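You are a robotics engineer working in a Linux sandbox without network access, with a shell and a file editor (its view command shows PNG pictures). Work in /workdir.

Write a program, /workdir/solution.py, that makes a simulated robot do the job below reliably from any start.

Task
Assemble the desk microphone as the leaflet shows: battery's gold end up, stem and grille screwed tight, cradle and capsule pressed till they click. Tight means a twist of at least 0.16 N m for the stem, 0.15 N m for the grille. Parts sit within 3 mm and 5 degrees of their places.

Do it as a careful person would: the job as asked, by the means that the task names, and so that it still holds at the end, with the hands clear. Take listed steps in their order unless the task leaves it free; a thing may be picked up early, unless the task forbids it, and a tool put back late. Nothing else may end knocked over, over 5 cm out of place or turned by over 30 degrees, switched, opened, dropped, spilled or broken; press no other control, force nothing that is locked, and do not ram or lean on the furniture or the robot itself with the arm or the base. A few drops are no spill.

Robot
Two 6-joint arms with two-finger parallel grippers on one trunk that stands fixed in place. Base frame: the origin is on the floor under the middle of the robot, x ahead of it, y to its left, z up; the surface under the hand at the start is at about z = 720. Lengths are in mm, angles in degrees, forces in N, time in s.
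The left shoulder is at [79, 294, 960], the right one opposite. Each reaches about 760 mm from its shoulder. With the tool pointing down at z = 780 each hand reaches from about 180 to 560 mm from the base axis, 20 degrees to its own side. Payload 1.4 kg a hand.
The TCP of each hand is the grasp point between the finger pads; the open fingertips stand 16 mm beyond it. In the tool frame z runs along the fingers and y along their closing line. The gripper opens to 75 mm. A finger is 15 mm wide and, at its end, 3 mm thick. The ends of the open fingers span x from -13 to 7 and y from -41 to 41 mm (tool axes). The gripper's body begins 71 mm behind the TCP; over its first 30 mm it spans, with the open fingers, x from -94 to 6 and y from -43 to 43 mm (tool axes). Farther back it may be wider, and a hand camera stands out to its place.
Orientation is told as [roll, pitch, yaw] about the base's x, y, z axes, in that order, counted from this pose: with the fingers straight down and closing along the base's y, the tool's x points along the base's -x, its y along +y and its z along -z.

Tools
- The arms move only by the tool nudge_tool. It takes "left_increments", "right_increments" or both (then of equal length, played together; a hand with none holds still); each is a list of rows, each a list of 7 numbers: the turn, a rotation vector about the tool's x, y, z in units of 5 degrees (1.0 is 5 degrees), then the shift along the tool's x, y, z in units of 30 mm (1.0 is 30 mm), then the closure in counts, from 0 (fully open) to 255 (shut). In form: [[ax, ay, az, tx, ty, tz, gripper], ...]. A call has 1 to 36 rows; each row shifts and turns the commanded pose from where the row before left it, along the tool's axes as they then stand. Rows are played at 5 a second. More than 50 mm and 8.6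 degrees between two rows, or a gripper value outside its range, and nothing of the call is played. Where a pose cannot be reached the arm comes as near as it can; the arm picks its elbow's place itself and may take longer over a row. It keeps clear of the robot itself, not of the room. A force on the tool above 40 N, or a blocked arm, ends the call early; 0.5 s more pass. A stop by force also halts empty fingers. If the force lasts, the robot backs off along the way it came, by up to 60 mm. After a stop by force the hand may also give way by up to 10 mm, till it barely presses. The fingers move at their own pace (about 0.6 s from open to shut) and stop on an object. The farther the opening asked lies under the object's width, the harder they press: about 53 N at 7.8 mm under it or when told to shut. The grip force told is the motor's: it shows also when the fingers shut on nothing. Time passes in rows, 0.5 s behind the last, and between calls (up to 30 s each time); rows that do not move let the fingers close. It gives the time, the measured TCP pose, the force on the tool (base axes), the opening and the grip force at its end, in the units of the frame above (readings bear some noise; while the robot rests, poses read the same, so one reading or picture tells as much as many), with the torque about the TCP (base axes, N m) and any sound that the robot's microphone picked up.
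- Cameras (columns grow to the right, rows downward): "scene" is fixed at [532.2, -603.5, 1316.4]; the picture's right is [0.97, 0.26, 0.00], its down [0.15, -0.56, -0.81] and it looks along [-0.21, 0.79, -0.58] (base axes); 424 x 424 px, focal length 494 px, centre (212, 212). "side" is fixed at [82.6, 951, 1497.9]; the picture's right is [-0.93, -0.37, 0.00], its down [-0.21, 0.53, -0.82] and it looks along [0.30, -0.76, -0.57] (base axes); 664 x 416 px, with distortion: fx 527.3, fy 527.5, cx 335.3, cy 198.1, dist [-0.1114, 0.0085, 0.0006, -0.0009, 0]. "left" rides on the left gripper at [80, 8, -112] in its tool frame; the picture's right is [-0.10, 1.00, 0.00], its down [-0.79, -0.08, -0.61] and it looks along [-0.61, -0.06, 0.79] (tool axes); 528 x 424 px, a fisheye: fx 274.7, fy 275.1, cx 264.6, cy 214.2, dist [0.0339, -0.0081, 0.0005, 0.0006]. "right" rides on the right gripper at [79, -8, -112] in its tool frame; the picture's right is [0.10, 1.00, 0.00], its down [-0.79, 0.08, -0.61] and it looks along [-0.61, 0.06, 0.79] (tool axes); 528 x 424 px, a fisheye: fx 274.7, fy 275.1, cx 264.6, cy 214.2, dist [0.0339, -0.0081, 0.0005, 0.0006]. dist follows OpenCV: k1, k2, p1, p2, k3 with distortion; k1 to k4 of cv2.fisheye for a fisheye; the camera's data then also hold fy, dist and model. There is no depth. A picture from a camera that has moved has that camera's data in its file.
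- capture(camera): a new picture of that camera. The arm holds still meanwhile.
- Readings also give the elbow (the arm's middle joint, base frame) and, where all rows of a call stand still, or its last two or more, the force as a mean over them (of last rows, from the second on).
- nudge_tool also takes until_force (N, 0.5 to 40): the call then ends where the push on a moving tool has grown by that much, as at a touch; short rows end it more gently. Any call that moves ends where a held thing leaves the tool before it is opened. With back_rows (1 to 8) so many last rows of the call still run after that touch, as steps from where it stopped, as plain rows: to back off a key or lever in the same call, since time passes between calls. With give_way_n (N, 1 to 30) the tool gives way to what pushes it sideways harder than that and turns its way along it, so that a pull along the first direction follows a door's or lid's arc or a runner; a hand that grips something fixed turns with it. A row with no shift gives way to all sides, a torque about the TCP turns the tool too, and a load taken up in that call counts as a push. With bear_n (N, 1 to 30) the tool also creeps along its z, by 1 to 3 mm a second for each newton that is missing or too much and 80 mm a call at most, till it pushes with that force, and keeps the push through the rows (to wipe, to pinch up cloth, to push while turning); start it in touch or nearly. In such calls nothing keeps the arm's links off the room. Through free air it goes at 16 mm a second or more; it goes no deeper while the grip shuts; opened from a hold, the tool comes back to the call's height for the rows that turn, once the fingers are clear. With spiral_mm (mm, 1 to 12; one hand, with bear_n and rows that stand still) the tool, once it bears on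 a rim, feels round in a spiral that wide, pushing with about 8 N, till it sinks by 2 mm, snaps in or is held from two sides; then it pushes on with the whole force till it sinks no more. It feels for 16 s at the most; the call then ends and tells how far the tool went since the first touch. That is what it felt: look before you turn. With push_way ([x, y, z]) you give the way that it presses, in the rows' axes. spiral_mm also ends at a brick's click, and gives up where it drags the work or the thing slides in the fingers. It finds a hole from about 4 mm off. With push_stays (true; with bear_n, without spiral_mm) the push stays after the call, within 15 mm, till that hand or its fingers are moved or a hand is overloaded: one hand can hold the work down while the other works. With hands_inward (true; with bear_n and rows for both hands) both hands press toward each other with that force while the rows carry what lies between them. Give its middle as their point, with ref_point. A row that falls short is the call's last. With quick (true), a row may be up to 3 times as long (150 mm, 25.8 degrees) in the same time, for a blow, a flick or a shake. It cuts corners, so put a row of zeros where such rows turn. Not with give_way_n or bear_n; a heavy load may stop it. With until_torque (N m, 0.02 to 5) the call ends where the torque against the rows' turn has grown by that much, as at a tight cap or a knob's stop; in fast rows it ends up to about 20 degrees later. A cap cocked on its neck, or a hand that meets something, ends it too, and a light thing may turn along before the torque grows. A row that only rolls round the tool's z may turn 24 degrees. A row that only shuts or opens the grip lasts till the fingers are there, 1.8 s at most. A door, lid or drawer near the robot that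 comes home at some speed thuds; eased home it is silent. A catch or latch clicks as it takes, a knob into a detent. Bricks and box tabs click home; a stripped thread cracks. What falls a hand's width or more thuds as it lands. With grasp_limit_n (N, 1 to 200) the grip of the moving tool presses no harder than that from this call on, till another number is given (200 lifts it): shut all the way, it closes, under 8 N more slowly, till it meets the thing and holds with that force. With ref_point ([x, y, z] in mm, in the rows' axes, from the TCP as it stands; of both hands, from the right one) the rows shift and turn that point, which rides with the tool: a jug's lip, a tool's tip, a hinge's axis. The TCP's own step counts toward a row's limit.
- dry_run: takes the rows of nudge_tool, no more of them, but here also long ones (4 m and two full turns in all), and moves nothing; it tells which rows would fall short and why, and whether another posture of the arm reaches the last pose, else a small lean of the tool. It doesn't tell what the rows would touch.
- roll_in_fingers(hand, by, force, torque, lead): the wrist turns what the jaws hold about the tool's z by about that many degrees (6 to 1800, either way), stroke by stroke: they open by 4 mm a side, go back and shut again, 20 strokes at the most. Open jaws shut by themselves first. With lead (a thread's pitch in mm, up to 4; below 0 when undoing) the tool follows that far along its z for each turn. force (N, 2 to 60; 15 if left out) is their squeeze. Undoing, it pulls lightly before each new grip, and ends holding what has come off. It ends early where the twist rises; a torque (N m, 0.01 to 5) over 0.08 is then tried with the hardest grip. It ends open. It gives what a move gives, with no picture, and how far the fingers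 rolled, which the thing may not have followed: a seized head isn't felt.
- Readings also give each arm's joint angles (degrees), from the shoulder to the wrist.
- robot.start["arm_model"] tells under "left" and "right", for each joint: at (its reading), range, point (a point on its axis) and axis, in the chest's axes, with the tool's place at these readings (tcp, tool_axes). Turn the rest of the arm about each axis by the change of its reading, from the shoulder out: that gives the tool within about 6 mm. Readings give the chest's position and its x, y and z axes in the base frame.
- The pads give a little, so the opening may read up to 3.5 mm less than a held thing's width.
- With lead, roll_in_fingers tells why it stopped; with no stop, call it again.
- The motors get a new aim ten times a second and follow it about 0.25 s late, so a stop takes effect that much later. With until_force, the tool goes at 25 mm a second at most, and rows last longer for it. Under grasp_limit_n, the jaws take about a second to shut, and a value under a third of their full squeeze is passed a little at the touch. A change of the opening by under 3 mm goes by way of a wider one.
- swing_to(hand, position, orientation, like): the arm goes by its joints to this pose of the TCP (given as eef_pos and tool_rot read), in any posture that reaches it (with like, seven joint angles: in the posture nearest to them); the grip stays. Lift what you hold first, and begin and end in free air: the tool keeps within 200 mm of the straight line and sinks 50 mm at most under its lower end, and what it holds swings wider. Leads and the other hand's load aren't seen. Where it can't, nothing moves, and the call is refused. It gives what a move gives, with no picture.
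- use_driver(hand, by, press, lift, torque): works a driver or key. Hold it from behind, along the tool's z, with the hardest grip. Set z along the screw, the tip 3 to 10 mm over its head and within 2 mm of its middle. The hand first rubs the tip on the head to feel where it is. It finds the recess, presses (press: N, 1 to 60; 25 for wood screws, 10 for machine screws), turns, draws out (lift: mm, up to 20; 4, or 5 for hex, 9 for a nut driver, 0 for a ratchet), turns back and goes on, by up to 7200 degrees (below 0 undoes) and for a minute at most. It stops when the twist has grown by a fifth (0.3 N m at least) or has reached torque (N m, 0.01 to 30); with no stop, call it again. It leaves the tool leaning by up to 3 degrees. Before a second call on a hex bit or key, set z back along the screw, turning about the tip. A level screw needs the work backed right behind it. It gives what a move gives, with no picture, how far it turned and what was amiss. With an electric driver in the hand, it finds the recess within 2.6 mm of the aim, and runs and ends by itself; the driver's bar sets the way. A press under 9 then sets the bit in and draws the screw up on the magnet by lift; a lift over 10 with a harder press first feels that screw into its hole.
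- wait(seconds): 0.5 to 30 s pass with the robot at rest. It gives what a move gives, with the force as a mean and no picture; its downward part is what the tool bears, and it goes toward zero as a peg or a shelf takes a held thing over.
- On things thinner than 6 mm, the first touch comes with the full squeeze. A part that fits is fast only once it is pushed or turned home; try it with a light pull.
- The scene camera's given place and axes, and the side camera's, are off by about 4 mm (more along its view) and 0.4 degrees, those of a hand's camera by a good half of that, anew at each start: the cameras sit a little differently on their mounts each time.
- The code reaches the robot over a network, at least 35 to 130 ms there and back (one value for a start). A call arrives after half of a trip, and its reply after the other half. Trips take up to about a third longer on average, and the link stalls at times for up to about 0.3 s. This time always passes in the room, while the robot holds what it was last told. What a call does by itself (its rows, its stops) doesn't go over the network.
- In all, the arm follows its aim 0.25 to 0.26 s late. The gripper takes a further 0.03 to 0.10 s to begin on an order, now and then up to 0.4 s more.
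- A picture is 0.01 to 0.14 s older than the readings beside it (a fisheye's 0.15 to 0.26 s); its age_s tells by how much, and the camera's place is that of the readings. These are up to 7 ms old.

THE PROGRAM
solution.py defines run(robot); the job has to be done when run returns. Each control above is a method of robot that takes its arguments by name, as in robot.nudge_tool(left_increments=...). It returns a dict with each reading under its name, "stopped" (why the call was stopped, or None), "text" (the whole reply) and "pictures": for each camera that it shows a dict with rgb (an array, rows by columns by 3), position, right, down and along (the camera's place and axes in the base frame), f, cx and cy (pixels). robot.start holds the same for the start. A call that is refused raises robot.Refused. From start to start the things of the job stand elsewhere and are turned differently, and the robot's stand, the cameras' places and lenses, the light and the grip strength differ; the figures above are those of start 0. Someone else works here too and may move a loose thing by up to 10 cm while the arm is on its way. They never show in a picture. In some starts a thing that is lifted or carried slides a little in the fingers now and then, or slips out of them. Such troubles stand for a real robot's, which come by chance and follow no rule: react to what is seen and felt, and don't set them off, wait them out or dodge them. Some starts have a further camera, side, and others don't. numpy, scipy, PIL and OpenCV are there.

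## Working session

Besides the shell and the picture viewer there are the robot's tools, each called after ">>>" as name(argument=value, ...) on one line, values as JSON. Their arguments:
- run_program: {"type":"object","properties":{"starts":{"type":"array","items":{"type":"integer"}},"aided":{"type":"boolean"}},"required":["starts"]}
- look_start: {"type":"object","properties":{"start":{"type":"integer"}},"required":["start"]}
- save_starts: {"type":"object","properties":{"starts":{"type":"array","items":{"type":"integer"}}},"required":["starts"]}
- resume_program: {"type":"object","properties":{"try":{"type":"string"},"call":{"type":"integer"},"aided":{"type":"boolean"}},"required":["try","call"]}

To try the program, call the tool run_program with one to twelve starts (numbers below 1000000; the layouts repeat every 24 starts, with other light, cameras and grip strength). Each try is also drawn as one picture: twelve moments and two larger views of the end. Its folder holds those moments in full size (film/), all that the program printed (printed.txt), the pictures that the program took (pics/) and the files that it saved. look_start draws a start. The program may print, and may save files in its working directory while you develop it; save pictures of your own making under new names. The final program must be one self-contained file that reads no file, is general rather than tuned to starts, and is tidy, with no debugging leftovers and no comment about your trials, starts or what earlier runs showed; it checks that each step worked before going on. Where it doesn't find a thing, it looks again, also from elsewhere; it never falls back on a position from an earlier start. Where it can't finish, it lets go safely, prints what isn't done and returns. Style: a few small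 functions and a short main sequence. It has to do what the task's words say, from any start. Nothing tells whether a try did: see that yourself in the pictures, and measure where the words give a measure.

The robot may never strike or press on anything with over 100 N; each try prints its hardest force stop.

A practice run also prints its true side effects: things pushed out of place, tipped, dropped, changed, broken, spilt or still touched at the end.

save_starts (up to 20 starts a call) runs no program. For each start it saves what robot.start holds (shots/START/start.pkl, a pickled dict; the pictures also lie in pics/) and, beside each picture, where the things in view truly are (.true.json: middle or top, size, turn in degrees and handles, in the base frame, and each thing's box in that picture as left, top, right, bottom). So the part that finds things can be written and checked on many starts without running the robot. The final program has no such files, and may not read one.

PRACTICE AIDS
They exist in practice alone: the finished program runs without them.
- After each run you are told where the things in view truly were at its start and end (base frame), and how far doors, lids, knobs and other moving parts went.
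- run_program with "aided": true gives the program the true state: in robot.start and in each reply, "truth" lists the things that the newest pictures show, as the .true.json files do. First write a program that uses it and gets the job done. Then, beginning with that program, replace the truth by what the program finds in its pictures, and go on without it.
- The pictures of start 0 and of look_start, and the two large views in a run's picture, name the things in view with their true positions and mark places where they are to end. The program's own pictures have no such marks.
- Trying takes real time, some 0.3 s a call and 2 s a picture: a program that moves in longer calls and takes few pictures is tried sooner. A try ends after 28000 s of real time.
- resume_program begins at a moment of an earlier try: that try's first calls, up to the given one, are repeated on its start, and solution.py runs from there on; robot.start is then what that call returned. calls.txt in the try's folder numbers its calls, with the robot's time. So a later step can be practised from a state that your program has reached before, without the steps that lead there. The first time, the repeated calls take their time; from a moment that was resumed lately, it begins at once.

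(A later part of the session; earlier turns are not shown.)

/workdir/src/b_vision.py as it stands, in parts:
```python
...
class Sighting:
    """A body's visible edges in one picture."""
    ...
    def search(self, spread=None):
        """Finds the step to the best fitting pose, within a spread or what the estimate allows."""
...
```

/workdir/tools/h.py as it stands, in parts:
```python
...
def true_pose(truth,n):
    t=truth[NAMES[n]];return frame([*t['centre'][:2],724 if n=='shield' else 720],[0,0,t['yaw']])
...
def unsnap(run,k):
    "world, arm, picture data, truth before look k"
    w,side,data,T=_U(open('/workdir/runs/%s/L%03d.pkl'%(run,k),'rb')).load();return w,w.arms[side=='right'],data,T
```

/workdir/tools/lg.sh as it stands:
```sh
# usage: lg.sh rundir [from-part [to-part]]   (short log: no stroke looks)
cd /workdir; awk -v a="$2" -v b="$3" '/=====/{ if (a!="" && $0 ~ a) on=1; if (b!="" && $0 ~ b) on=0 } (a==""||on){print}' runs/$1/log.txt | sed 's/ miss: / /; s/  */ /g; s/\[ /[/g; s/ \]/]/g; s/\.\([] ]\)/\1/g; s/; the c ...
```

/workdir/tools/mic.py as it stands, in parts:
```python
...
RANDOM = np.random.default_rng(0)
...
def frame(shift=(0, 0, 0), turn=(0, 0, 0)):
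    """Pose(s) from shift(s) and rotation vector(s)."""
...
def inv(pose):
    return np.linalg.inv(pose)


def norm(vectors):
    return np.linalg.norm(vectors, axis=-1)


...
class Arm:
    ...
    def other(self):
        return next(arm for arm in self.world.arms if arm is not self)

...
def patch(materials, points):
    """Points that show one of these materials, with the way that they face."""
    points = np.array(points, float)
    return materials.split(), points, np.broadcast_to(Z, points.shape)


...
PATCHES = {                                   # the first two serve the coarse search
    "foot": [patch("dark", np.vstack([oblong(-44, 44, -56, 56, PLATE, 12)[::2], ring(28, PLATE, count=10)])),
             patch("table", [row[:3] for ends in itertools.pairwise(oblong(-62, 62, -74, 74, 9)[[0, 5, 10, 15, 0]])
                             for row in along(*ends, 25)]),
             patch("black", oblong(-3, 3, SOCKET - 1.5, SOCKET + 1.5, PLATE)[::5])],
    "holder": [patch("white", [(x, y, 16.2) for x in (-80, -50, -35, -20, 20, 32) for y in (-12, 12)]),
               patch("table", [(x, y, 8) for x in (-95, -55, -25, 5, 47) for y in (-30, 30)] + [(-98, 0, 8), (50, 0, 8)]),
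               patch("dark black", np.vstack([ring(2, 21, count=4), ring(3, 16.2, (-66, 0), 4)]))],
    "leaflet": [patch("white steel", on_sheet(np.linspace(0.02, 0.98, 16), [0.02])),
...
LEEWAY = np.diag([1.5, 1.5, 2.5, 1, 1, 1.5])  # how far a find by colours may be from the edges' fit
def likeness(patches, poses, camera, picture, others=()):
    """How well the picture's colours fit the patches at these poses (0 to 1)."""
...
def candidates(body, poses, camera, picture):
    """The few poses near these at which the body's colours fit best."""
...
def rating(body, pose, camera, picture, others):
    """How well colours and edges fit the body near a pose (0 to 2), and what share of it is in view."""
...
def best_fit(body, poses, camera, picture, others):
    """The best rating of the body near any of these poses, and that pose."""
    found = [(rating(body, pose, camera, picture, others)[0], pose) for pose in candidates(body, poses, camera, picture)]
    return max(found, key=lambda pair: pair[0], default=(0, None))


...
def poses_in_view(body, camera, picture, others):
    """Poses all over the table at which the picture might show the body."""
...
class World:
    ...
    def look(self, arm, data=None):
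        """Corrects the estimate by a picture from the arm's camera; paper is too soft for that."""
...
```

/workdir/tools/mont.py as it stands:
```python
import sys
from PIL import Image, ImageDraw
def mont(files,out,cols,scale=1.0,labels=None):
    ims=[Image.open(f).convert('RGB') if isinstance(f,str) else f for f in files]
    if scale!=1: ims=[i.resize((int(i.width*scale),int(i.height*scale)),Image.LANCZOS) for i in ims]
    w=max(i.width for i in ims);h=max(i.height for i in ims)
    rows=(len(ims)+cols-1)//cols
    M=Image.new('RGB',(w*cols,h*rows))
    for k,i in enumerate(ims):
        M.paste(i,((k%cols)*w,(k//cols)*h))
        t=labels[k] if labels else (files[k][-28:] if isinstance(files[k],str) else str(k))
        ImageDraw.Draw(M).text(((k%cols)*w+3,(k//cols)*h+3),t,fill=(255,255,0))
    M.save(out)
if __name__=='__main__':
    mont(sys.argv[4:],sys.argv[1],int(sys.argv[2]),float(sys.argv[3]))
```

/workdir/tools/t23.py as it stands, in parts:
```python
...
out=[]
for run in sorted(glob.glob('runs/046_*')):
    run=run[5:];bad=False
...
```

View /workdir/view/m.png

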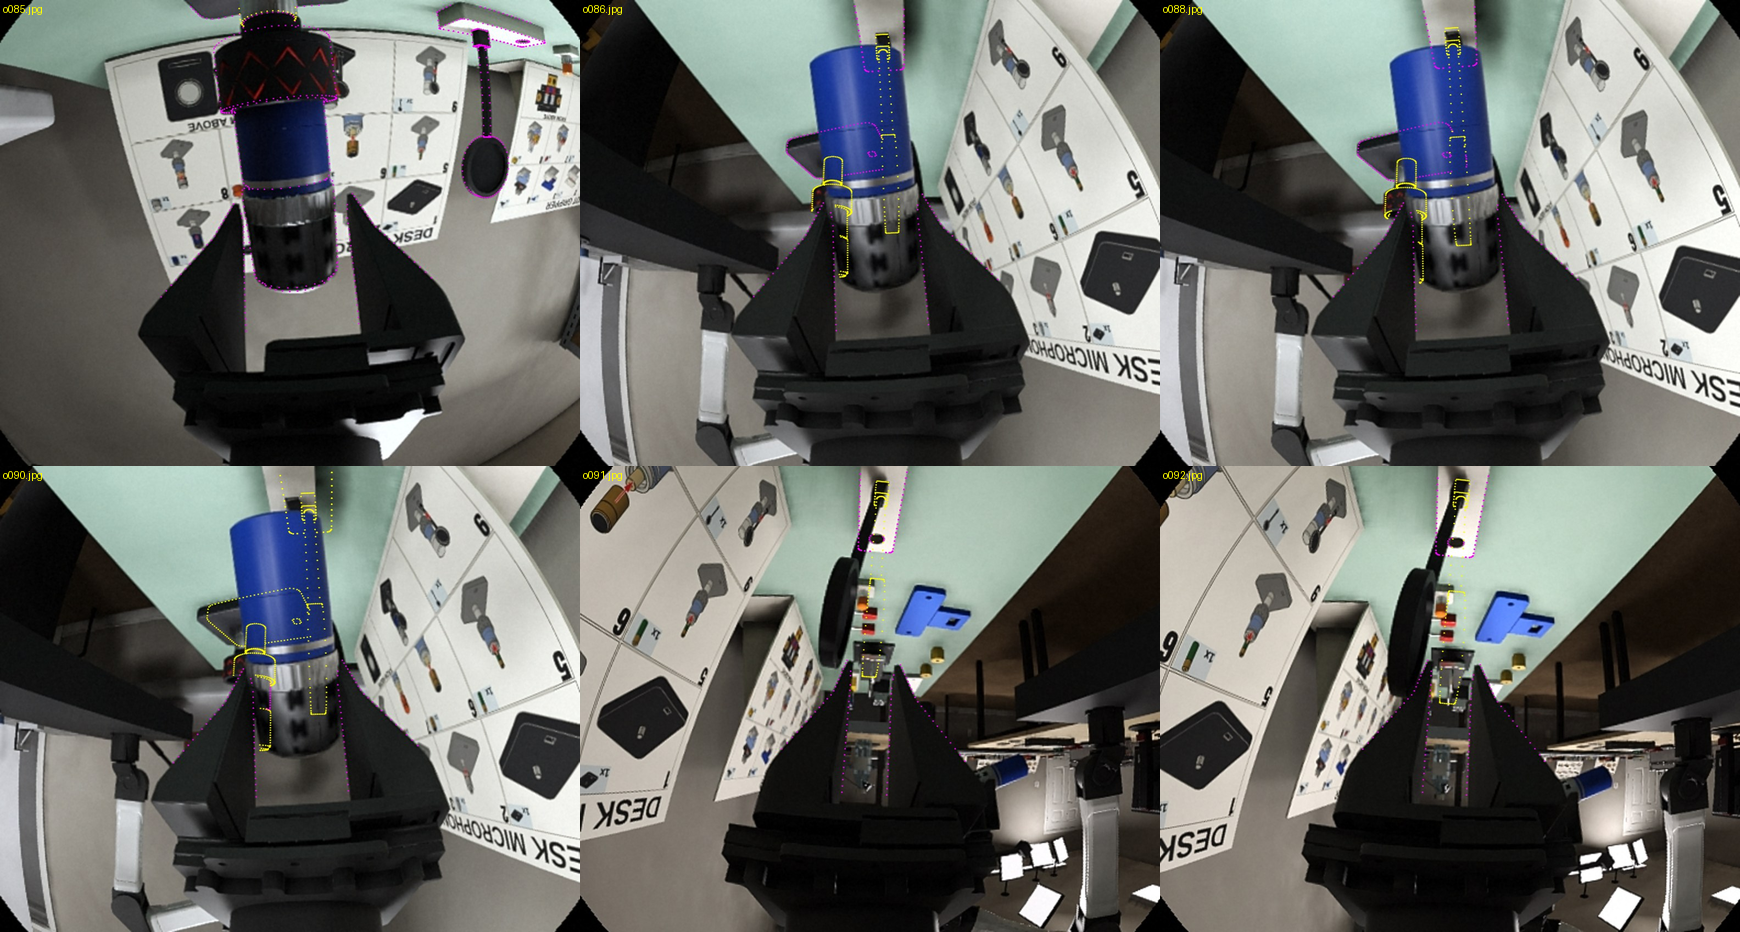

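```bash
cd /workdir && W=200 sh tools/lg.sh 046_start84 stem cradle | grep -v "search" | grep -B7 -A3 MOVED | head -30; echo; W=200 sh tools/lg.sh 046_start78 | grep -v search | grep -B9 -A2 -E "MOVED|^sleeve" | head -50
```

```text
 86 look17 l slide 1.13/1.20 [-5 5 -8] stem 0.65/0.73 true [1.2 -0.4] z31 tilt1 yaw24 | est [-0.1 0.1] z32.2 tilt0
 94 press p-0 h-118 31.6/1 29.1/1 28.9/0 24.3/2 23.6/3 23.4/5 23.3/6 23.2/7 off [1.9 -0.4] lag [4.8 -2.2 -17.3]
 94 press p-0 h-118 off [1.9 -0.4] lag [4.8 -2.2 -17.3]
 99 look18 l stem 0.75/0.77 miss:hand true [0.2 0.6] z24 tilt0 yaw25 | est [-0.7 0.6] z24.6 tilt1
 99 screw left p10 80..-90 angle 2600
105 look19 l stem 0.57/0.55 miss:crad true [0.2 0.6] z24 tilt0 yaw25 | est [-0.5 0.5] z24.7 tilt1
110 look20 l settle 0.6/0.1 stem 0.64/0.74 true [0.2 0.6] z24 tilt0 yaw25 | est [-0.4 0.4] z24.7 tilt1
110 MOVED shield [500 241 4 -90 0] [505 244 3 -90 4]
114 reached l p10 h80 [0.2 -0 -0.7] [0.4 0.1 0.2] push 1.4
 [117] stopped in row 27 (left hand): the torque grew by the amount asked
119 stroke 168 STOP T[2 -21 14] F[1.1 -0.4 -0.6] foot [504 130 0 6 0] 
121 look21 l settle 1.1/0.2 stem 0.61/0.69 true [0.2 0.6] z24 tilt0 yaw-142 | est [-0.2 0.4] z23.2 tilt1
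121 MOVED shield [505 244 3 -90 4] [507 248 2 -90 7]
127 stroke slow 51 T[31 39 5] F[-0.5 -0.9 10.5] foot [505 130 0 6 0] 
129 look22 l settle 0.5/0.1 stem 0.62/0.70 true [-0.8 0.6] z23 tilt0 yaw167 | est [-0.1 0.4] z22.7 tilt0
 [132] stopped in row 27 (left hand): the torque grew by the amount asked

282 press p41 h44 98.2/-1 93.9/-0 89.6/-1 85.1/-1 81.3/1 77.9/-2 73.7/-1 71.3/-0 70.8/2 71.0/5 70.9/4 71.0/5 off [-1 0.1] lag [-3.5 1.7 -21]
282 press p41 h44 off [-1 0.1] lag [-3.5 1.7 -21]
body: the right arm has fallen short
285 plan 0.72 right p40 h29 z48 w42
290 look39 r settle 0.4/0.1 body 0.65/0.58 true [0.5 0] z71 tilt0 yaw-6 | est [-0.2 -0.1] z71.0 tilt0
295 look40 r body 0.63/0.43 true [0.5 0] z71 tilt0 yaw-6 | est [-0.2 -0.1] z71.0 tilt0
299 reached r p40 h29 [-0 -0.4 -0.1] [0.6 -0.3 -0.1] push 0.5
311 press p45 h29 119.0/3 119.1/4 118.8/5 118.7/7 118.2/10 118.2/10 117.9/12 117.6/14 117.1/15 116.8/16 116.1/15 off [-9.6 -6.6] lag [-12.8 -9.9 -57.4]
316 look41 r settle 0.9/0.1 body 0.63/0.41 miss:hold,slee,shie true [-0.5 0] z71 tilt0 yaw-7 | est [0.1 0.7] z69.6 tilt1
316 MOVED foot [503 61 0 90 0] [513 68 0 90 0]
316 ===== battery t=0 foot [513 68 0 90 0]
316 plan 0.82 left p32 h-40 z51 w14
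--
477 reached l p-35 h94 [-1 0.6 1.6] [-0.5 -0.1 0.5] push 0.2
478 held w33.8
481 look62 l slide 1.31/1.42 [-1 3 -12] slee 0.80/0.96 true [557 192 24 74 1] est [579.9 187.2 25.1]
487 look63 l settle 0.5/0.1 slide 1.33/1.38 [-2 6 -14] slee 0.79/0.88 true [4.5 2] z198 tilt4 yaw-155 | est [1.2 1.1] z200.6 tilt1
492 look64 l slide 1.33/1.42 [-2 4 -12] slee 0.80/0.96 true [4.5 2] z186 tilt4 yaw-154 | est [1.2 0.7] z188.5 tilt0
497 look65 l slide 1.33/1.44 [-2 4 -12] slee 0.80/0.88 true [4.5 1] z176 tilt3 yaw-154 | est [1.1 0.4] z178.5 tilt0
502 look66 l slide 1.33/1.43 [-2 4 -12] slee 0.80/0.92 true [3.5 1] z176 tilt3 yaw-154 | est [0.9 0.4] z178.0 tilt0
510 press p-37 h-142 173.7/0 170.8/0 169.6/2 169.7/3 169.6/2 170.2/5 169.7/6 169.6/8 off [-3.8 0] lag [-7.5 0.5 -25]
514 press p-40 h-142 169.3/8 169.2/10 169.2/11 169.0/12 off [-7.2 -0.1] lag [-11.7 1.3 -50.6]
sleeve: it doesn't go in
518 look67 l slide 1.34/1.42 [-2 5 -12] slee 0.81/1.00 true [2.5 -1] z196 tilt1 yaw-155 | est [-0.2 -1.5] z197.6 tilt1
524 look68 l slide 1.34/1.42 [-3 5 -13] slee 0.81/1.00 true [3.5 0] z188 tilt1 yaw-155 | est [1.3 -0] z189.2 tilt0
```

```bash
cd /workdir && W=170 sh tools/lg.sh 046_start84 stem cradle | head -36; cd runs/046_start84; ../../tools/py ../../tools/mont.py ../../view/m.png 3 0.55 o001.jpg o002.jpg o003.jpg o004.jpg o005.jpg o006.jpg
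```

```text
 0 ===== stem t=0 foot [504 130 0 6 0]
 6 look3 l - miss:gril true [370 340 0 153 0] est [377.3 344.7 0]
 6 search foot present 0.00 share 1.00 best 1.57 [518.4 132.8] [504 130 0 6 0]
 10 look4 l stem 0.56/0.82 true [370 340 0 153 0] est [375.8 344.4 0]
 10 search grille known present 0.00 share 0.00 best 1.28 [537.3 13.7] [535 9 0 105 0]
 16 look5 r - true [370 340 0 153 0] est [375.6 344.8 0]
 16 search cradle known present 0.97 share 0.90 best 0.83 [467.4 65] [602 356 0 145 0]
 16 search grille known present 0.00 share 0.05 best 1.28 [549.7 21.2] [535 9 0 105 0]
 20 look6 r settle 0.6/0.1 stem 0.62/0.80 miss:crad,gril true [370 340 0 153 0] est [375.9 347.6 0]
 20 search grille known present 0.45 share 0.63 best 1.35 [545 14.1] [535 9 0 105 0]
 26 look7 l stem 0.62/0.80 true [370 340 0 153 0] est [374.8 347.2 0]
 32 look8 r - true [370 340 0 153 0] est [375 346.8 0]
 38 look9 l - true [370 340 0 153 0] est [374.7 346.9 0]
 42 look10 l - true [370 340 0 153 0] est [373.7 347 0]
 48 look11 r - true [370 340 0 153 0] est [373.7 346.7 0]
 48 plan 0.97 left p0 h10 z29 w26
 55 look12 l settle 0.5/0.0 stem 0.64/0.66 true [370 340 0 153 0] est [372.1 346.8 0]
 60 look13 l stem 0.65/0.67 true [370 340 0 153 0] est [371.8 346.7 0]
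 64 reached l p0 h10 [-0.5 -0.6 -0.4] [0.3 -0.3 0.1] push 1.3
 65 held w24.8
 68 look14 l settle 0.4/0.1 slide 1.30/1.32 [-3 3 2] stem 0.69/0.75 true [369 339 21 152 0] est [370.6 345.3 20.6]
 73 look15 l slide 1.22/1.23 [-1 1 0] stem 0.66/0.65 miss:slee,batt true [6.2 4.6] z54 tilt1 yaw25 | est [4 5.4] z54.1 tilt1
 73 search sleeve known present 0.30 share 0.98 best 0.00 [366 246 0 -67 0]
 78 look16 l slide 1.20/1.21 [-4 3 -9] stem 0.67/0.68 miss:batt true [1.2 -0.4] z44 tilt2 yaw24 | est [-0.3 0.8] z44.5 tilt1
 84 creep short [1.8 -0.3 3.7] q [-26.5 53.3 -17.6 -36.4 1.8 -92] 40.9/-2 39.9/1 35.8/0 35.7/0 32.8/-2 32.3/-1 F [-1.9 0.5 -0.9]
 86 look17 l slide 1.13/1.20 [-5 5 -8] stem 0.65/0.73 true [1.2 -0.4] z31 tilt1 yaw24 | est [-0.1 0.1] z32.2 tilt0
 94 press p-0 h-118 31.6/1 29.1/1 28.9/0 24.3/2 23.6/3 23.4/5 23.3/6 23.2/7 off [1.9 -0.4] lag [4.8 -2.2 -17.3]
 94 press p-0 h-118 off [1.9 -0.4] lag [4.8 -2.2 -17.3]
 99 look18 l stem 0.75/0.77 miss:hand true [0.2 0.6] z24 tilt0 yaw25 | est [-0.7 0.6] z24.6 tilt1
 99 screw left p10 80..-90 angle 2600
105 look19 l stem 0.57/0.55 miss:crad true [0.2 0.6] z24 tilt0 yaw25 | est [-0.5 0.5] z24.7 tilt1
105 search sleeve present 0.00 share 1.00 best 1.42 [370.7 244.1] [366 246 0 -67 0]
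110 look20 l settle 0.6/0.1 stem 0.64/0.74 true [0.2 0.6] z24 tilt0 yaw25 | est [-0.4 0.4] z24.7 tilt1
110 MOVED shield [500 241 4 -90 0] [505 244 3 -90 4]
114 reached l p10 h80 [0.2 -0 -0.7] [0.4 0.1 0.2] push 1.4
 [117] stopped in row 27 (left hand): the torque grew by the amount asked
```

View /workdir/view/m.png

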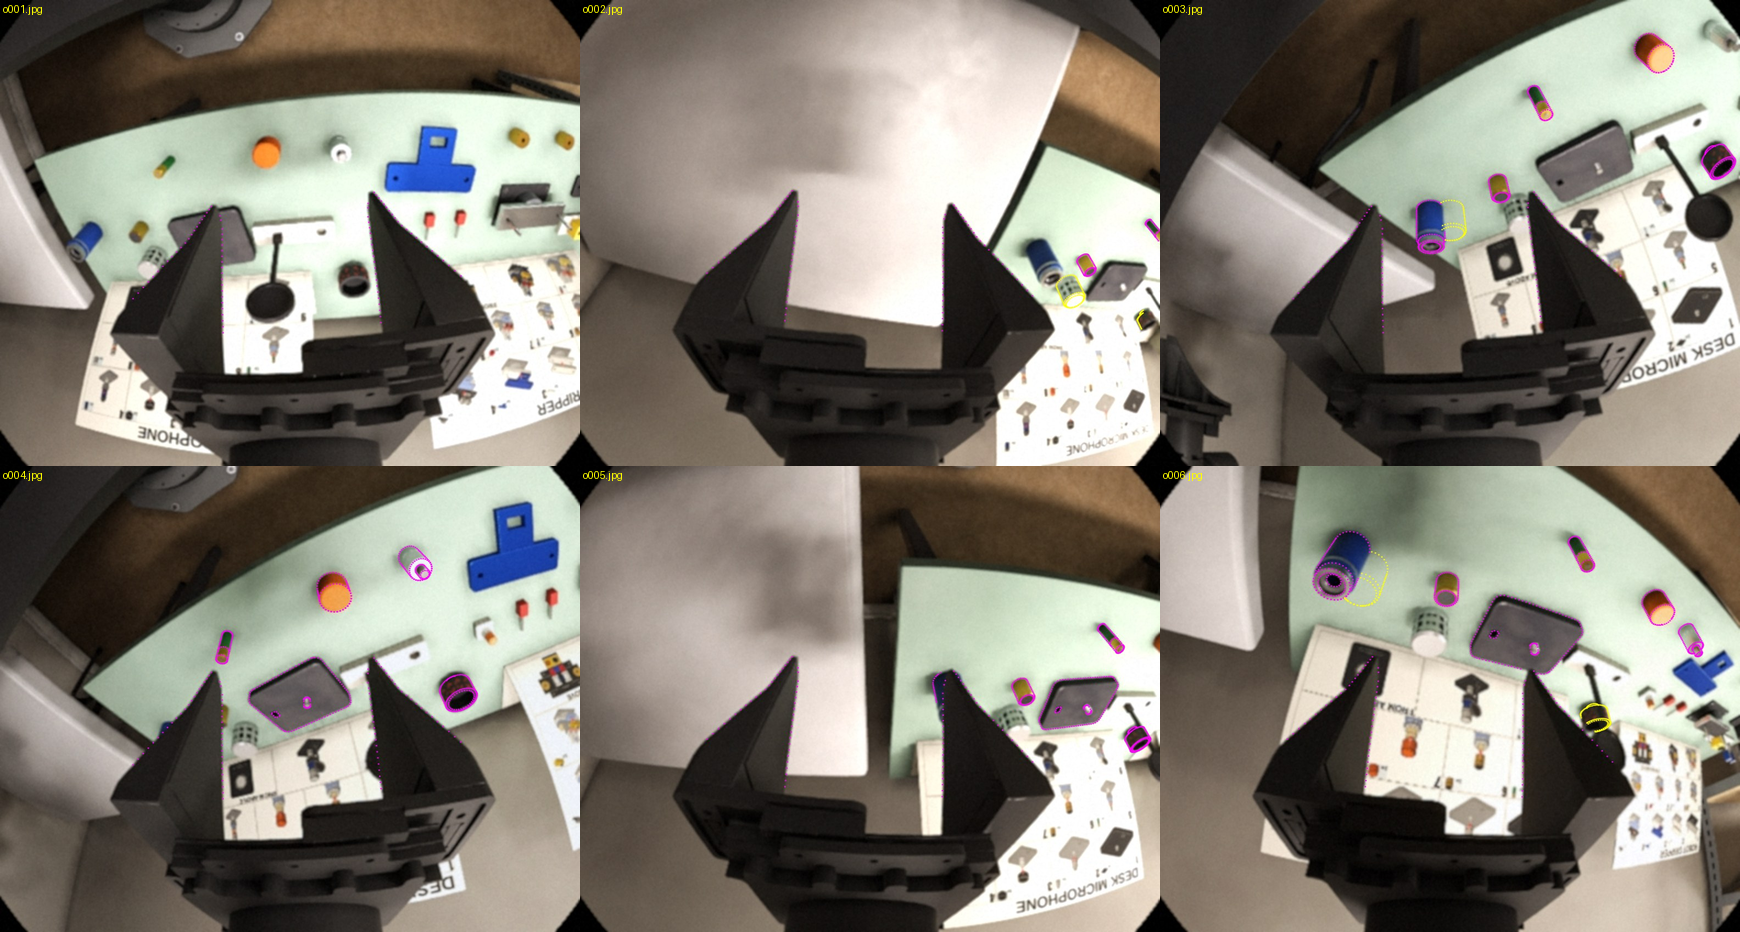

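```bash
cd /workdir && cat > tools/t27.py <<'EOF'
from h import *
np.set_printoptions(precision=2)
for run,ks in (('046_start84',range(3,15)),('046_start79',range(3,6)),('046_start76',range(3,6))):
  for k in ks:
    w,arm,data,T=unsnap(run,k);pic,S=w.look(arm,data);b=w.things['holder']
    others=arm.hand+arm.other.hand+[o for o in w.known if o.root is not b]
    f=w.things['foot'];off=(f.pose@inv(true_pose(T,'foot'))) if f.known else np.eye(4)
    p=off@true_pose(T,'holder')
    poses=p@frame(np.c_[RANDOM.normal(0,6,(2000,2)),np.zeros(2000)],np.outer(RANDOM.normal(0,3,2000),Z))
    sc,pose=best_fit(b,poses,arm.camera,pic,others)
    sc2,pose2=best_fit(b,poses_in_view(b,arm.camera,pic,others),arm.camera,pic,others)
    if pose is None: pose=p
    sh=w.things['shield'];sh.parent,sh.local=None,pose@frame(4*Z);s=Sighting(sh,arm.camera,pic,others+[sh])
    if len(s.points)>14: s.search(LEEWAY)
    print(run[-2:],k,'near truth %.2f'%sc,np.array([likeness([q],pose,arm.camera,pic,others) for q in PATCHES['holder']]),'share %.2f'%rating(b,pose,arm.camera,pic,others)[1],'shield edges %.2f'%s.score,'| all %.2f'%sc2,None if pose2 is None else norm((pose2-p)[:2,3]).round())
EOF
tools/py tools/t27.py
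```

```text
84 3 near truth 1.10 [0.81 0.8  0.36] share 1.00 shield edges 0.66 | all 1.09 14.0
84 4 near truth 1.08 [0.65 0.91 0.42] share 0.85 shield edges 0.00 | all 0.75 285.0
84 5 near truth 0.87 [0.65 0.45 0.5 ] share 0.88 shield edges 0.37 | all 0.63 155.0
84 6 near truth 0.97 [0.72 0.59 0.37] share 1.00 shield edges 0.34 | all 0.88 413.0
84 7 near truth 1.09 [0.65 0.89 0.39] share 1.00 shield edges 0.69 | all 1.10 6.0
84 8 near truth 0.00 [0.3 0.3 0.3] share 0.05 shield edges 0.00 | all 0.82 249.0
84 9 near truth 0.86 [0.67 0.48 0.3 ] share 0.11 shield edges 0.00 | all 0.82 407.0
84 10 near truth 1.17 [0.69 0.84 0.4 ] share 0.52 shield edges 0.68 | all 0.91 200.0
84 11 near truth 0.00 [0.3 0.3 0.3] share 0.00 shield edges 0.00 | all 0.88 237.0
84 12 near truth 1.31 [0.84 0.66 0.3 ] share 0.43 shield edges 0.00 | all 0.90 182.0
84 13 near truth 1.26 [0.79 0.54 0.3 ] share 0.27 shield edges 0.00 | all 0.81 164.0
84 14 near truth 0.00 [0.73 0.62 0.3 ] share 0.27 shield edges 0.00 | all 0.92 141.0
79 3 near truth 0.96 [0.65 0.35 0.23] share 0.85 shield edges 0.38 | all 0.66 374.0
79 4 near truth 1.30 [0.75 0.65 0.58] share 1.00 shield edges 0.56 | all 1.22 8.0
79 5 near truth 1.13 [0.73 0.38 0.32] share 1.00 shield edges 0.58 | all 0.61 354.0
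76 3 near truth 1.20 [0.69 0.6  0.4 ] share 1.00 shield edges 0.58 | all 0.71 90.0
76 4 near truth 1.19 [0.65 0.66 0.43] share 1.00 shield edges 0.56 | all 0.63 22.0
76 5 near truth 1.20 [0.7  0.63 0.4 ] share 1.00 shield edges 0.63 | all 0.69 73.0
```

```bash
cd /workdir && cat > tools/t27.py <<'EOF'
from h import *
import glob
np.set_printoptions(precision=2)
old=PATCHES['holder']
new=[patch("dark black",[(0,0,z) for z in (25,45,65,85,105,130,150,170)]+[(x,0,150) for x in (-18,18)]),old[0],old[1]]
for run in sorted(glob.glob('runs/046_*'))[int(sys.argv[1])::2]:
  run=run[5:];o=[]
  for k in range(3,8):
    w,arm,data,T=unsnap(run,k);pic,S=w.look(arm,data);b=w.things['holder']
    others=arm.hand+arm.other.hand+[o for o in w.known if o.root is not b]
    f=w.things['foot'];off=(f.pose@inv(true_pose(T,'foot'))) if f.known else np.eye(4)
    p=off@true_pose(T,'holder');r=[]
    for P in (old,new):
        PATCHES['holder']=P
        c=[(rating(b,q,arm.camera,pic,others)[0],norm((q-p)[:2,3])<35 and q[:3,0]@p[:3,0]>.9) for q in candidates(b,poses_in_view(b,arm.camera,pic,others),arm.camera,pic)]
        r+=[max([s for s,t in c if t],default=0),max([s for s,t in c if not t],default=0)]
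    o.append('%.2f/%.2f>%.2f/%.2f'%tuple(r))
  print(run[-2:],' | '.join(o),flush=True)
EOF
(tools/py tools/t27.py 0 & tools/py tools/t27.py 1; wait)
```

```text
75 0.00/0.76>0.00/0.71 | 0.00/0.72>0.00/0.73 | 0.00/0.75>0.00/0.83 | 0.00/0.79>0.00/0.72 | 0.00/0.71>0.00/0.79
74 1.38/0.77>1.29/0.53 | 1.26/0.93>0.00/0.76 | 0.00/0.97>0.00/0.45 | 1.32/0.72>0.00/0.58 | 0.00/0.73>0.00/0.80
77 1.42/1.02>0.00/0.68 | 1.50/0.83>0.00/0.86 | 1.52/0.81>0.00/0.59 | 1.08/0.81>0.00/0.75 | 0.00/1.06>0.00/0.77
76 0.00/0.71>0.00/0.85 | 0.00/0.64>0.82/0.86 | 0.00/0.62>1.04/0.82 | 0.00/0.85>0.00/0.88 | 0.00/0.98>0.00/0.78
78 1.34/0.63>0.00/0.91 | 0.00/0.65>0.00/0.94 | 0.00/0.70>0.00/0.99 | 0.92/0.89>0.00/0.73 | 1.33/0.78>0.00/0.73
79 0.00/0.66>1.10/0.66 | 1.28/0.99>1.34/0.75 | 0.00/0.60>0.00/0.79 | 1.30/0.83>1.13/0.73 | 1.52/0.62>1.56/0.87
80 0.00/0.45>0.00/0.00 | 0.00/1.07>0.00/0.66 | 1.59/1.01>1.58/0.80 | 1.57/1.18>1.56/0.52 | 1.51/1.11>1.64/1.22
81 1.14/0.75>0.00/0.79 | 0.00/0.93>0.00/0.77 | 0.00/0.81>0.00/0.76 | 1.43/0.99>0.00/0.86 | 1.49/0.84>1.44/0.87
82 1.45/1.03>0.00/0.58 | 1.45/0.78>1.41/0.72 | 1.19/0.90>0.00/0.57 | 1.31/0.92>0.00/0.50 | 1.49/0.94>1.49/0.65
83 0.00/0.83>0.93/0.68 | 0.00/0.71>0.00/0.70 | 0.00/0.73>0.00/0.72 | 0.00/0.82>0.68/0.72 | 1.43/0.58>1.47/0.74
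84 1.12/0.96>0.00/0.61 | 0.00/0.75>0.00/0.69 | 0.00/0.64>0.00/0.51 | 0.00/0.89>0.00/0.55 | 1.12/0.90>0.00/0.62
85 1.35/0.84>0.00/0.58 | 0.00/0.55>0.00/0.79 | 0.00/0.74>0.00/0.85 | 0.00/0.87>0.00/0.78 | 0.00/0.80>0.00/0.82
```

```bash
cd /workdir && sed -i 's|^new=.*|new=[old[0],old[1],patch("dark black",[(0,0,z) for z in (25,45,65,85,105,130,150,170)]+[(x,0,150) for x in (-18,18)])]|; s/for P in (old,new)/for P in (new,)/; s|%.2f/%.2f>%.2f/%.2f|%.2f/%.2f|; s/range(3,8)/range(3,11)/' tools/t27.py; (tools/py tools/t27.py 0 & tools/py tools/t27.py 1; wait); grep -c "" /dev/null; for r in runs/046_*; do echo -n "${r#runs/046_start}:$(grep -m1 ' plan ' $r/log.txt | cut -c1-3) "; done
```

```text
74 1.29/0.78 | 1.42/0.85 | 0.00/0.88 | 1.51/0.78 | 0.00/0.81 | 0.00/0.75 | 0.00/0.80 | 1.17/0.90
75 0.00/0.76 | 0.00/0.84 | 0.00/0.78 | 0.00/0.85 | 0.00/0.78 | 0.00/0.81 | 0.00/0.74 | 0.00/0.79
76 0.00/0.77 | 0.00/0.63 | 0.00/0.63 | 0.00/0.88 | 0.00/0.99 | 0.00/0.91 | 0.00/0.97 | 0.00/0.94
77 1.55/1.05 | 1.57/0.77 | 1.59/0.81 | 1.05/0.76 | 0.00/0.93 | 1.19/0.63 | 1.22/0.76 | 0.00/0.90
79 0.00/0.70 | 1.36/0.90 | 0.00/0.66 | 1.33/0.80 | 1.57/0.95 | 1.30/0.74 | 0.00/0.70 | 1.20/0.80
78 1.32/0.68 | 0.00/0.83 | 0.00/0.86 | 1.07/0.93 | 1.21/0.88 | 1.36/0.91 | 1.03/0.75 | 0.00/0.72
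81 1.05/0.79 | 0.00/0.87 | 0.00/0.80 | 1.15/0.96 | 1.16/0.97 | 1.36/0.91 | 1.22/0.90 | 1.06/1.00
80 0.00/0.47 | 0.00/1.22 | 1.61/0.96 | 1.56/1.19 | 1.65/1.26 | 1.60/1.04 | 1.54/1.22 | 1.46/0.99
83 0.00/0.85 | 0.00/0.67 | 0.00/0.71 | 0.00/0.82 | 1.41/0.56 | 0.00/0.77 | 0.00/0.56 | 0.00/0.61
82 1.42/1.03 | 1.42/0.89 | 1.12/0.86 | 1.38/0.96 | 1.52/0.97 | 1.16/0.93 | 1.26/0.88 | 0.00/0.92
85 1.40/0.78 | 0.00/0.66 | 0.00/0.80 | 0.00/0.77 | 0.00/0.77 | 0.00/0.80 | 0.00/0.75 | 0.00/0.76
84 1.17/0.99 | 0.00/0.86 | 0.00/0.66 | 0.00/0.90 | 1.28/0.82 | 0.00/0.81 | 0.00/0.88 | 0.86/0.78
0
74: 24 75:  0 76:  0 77:  0 78:  0 79: 28 80: 16 81:  0 82: 36 83: 34 84: 48 85:  6 
```

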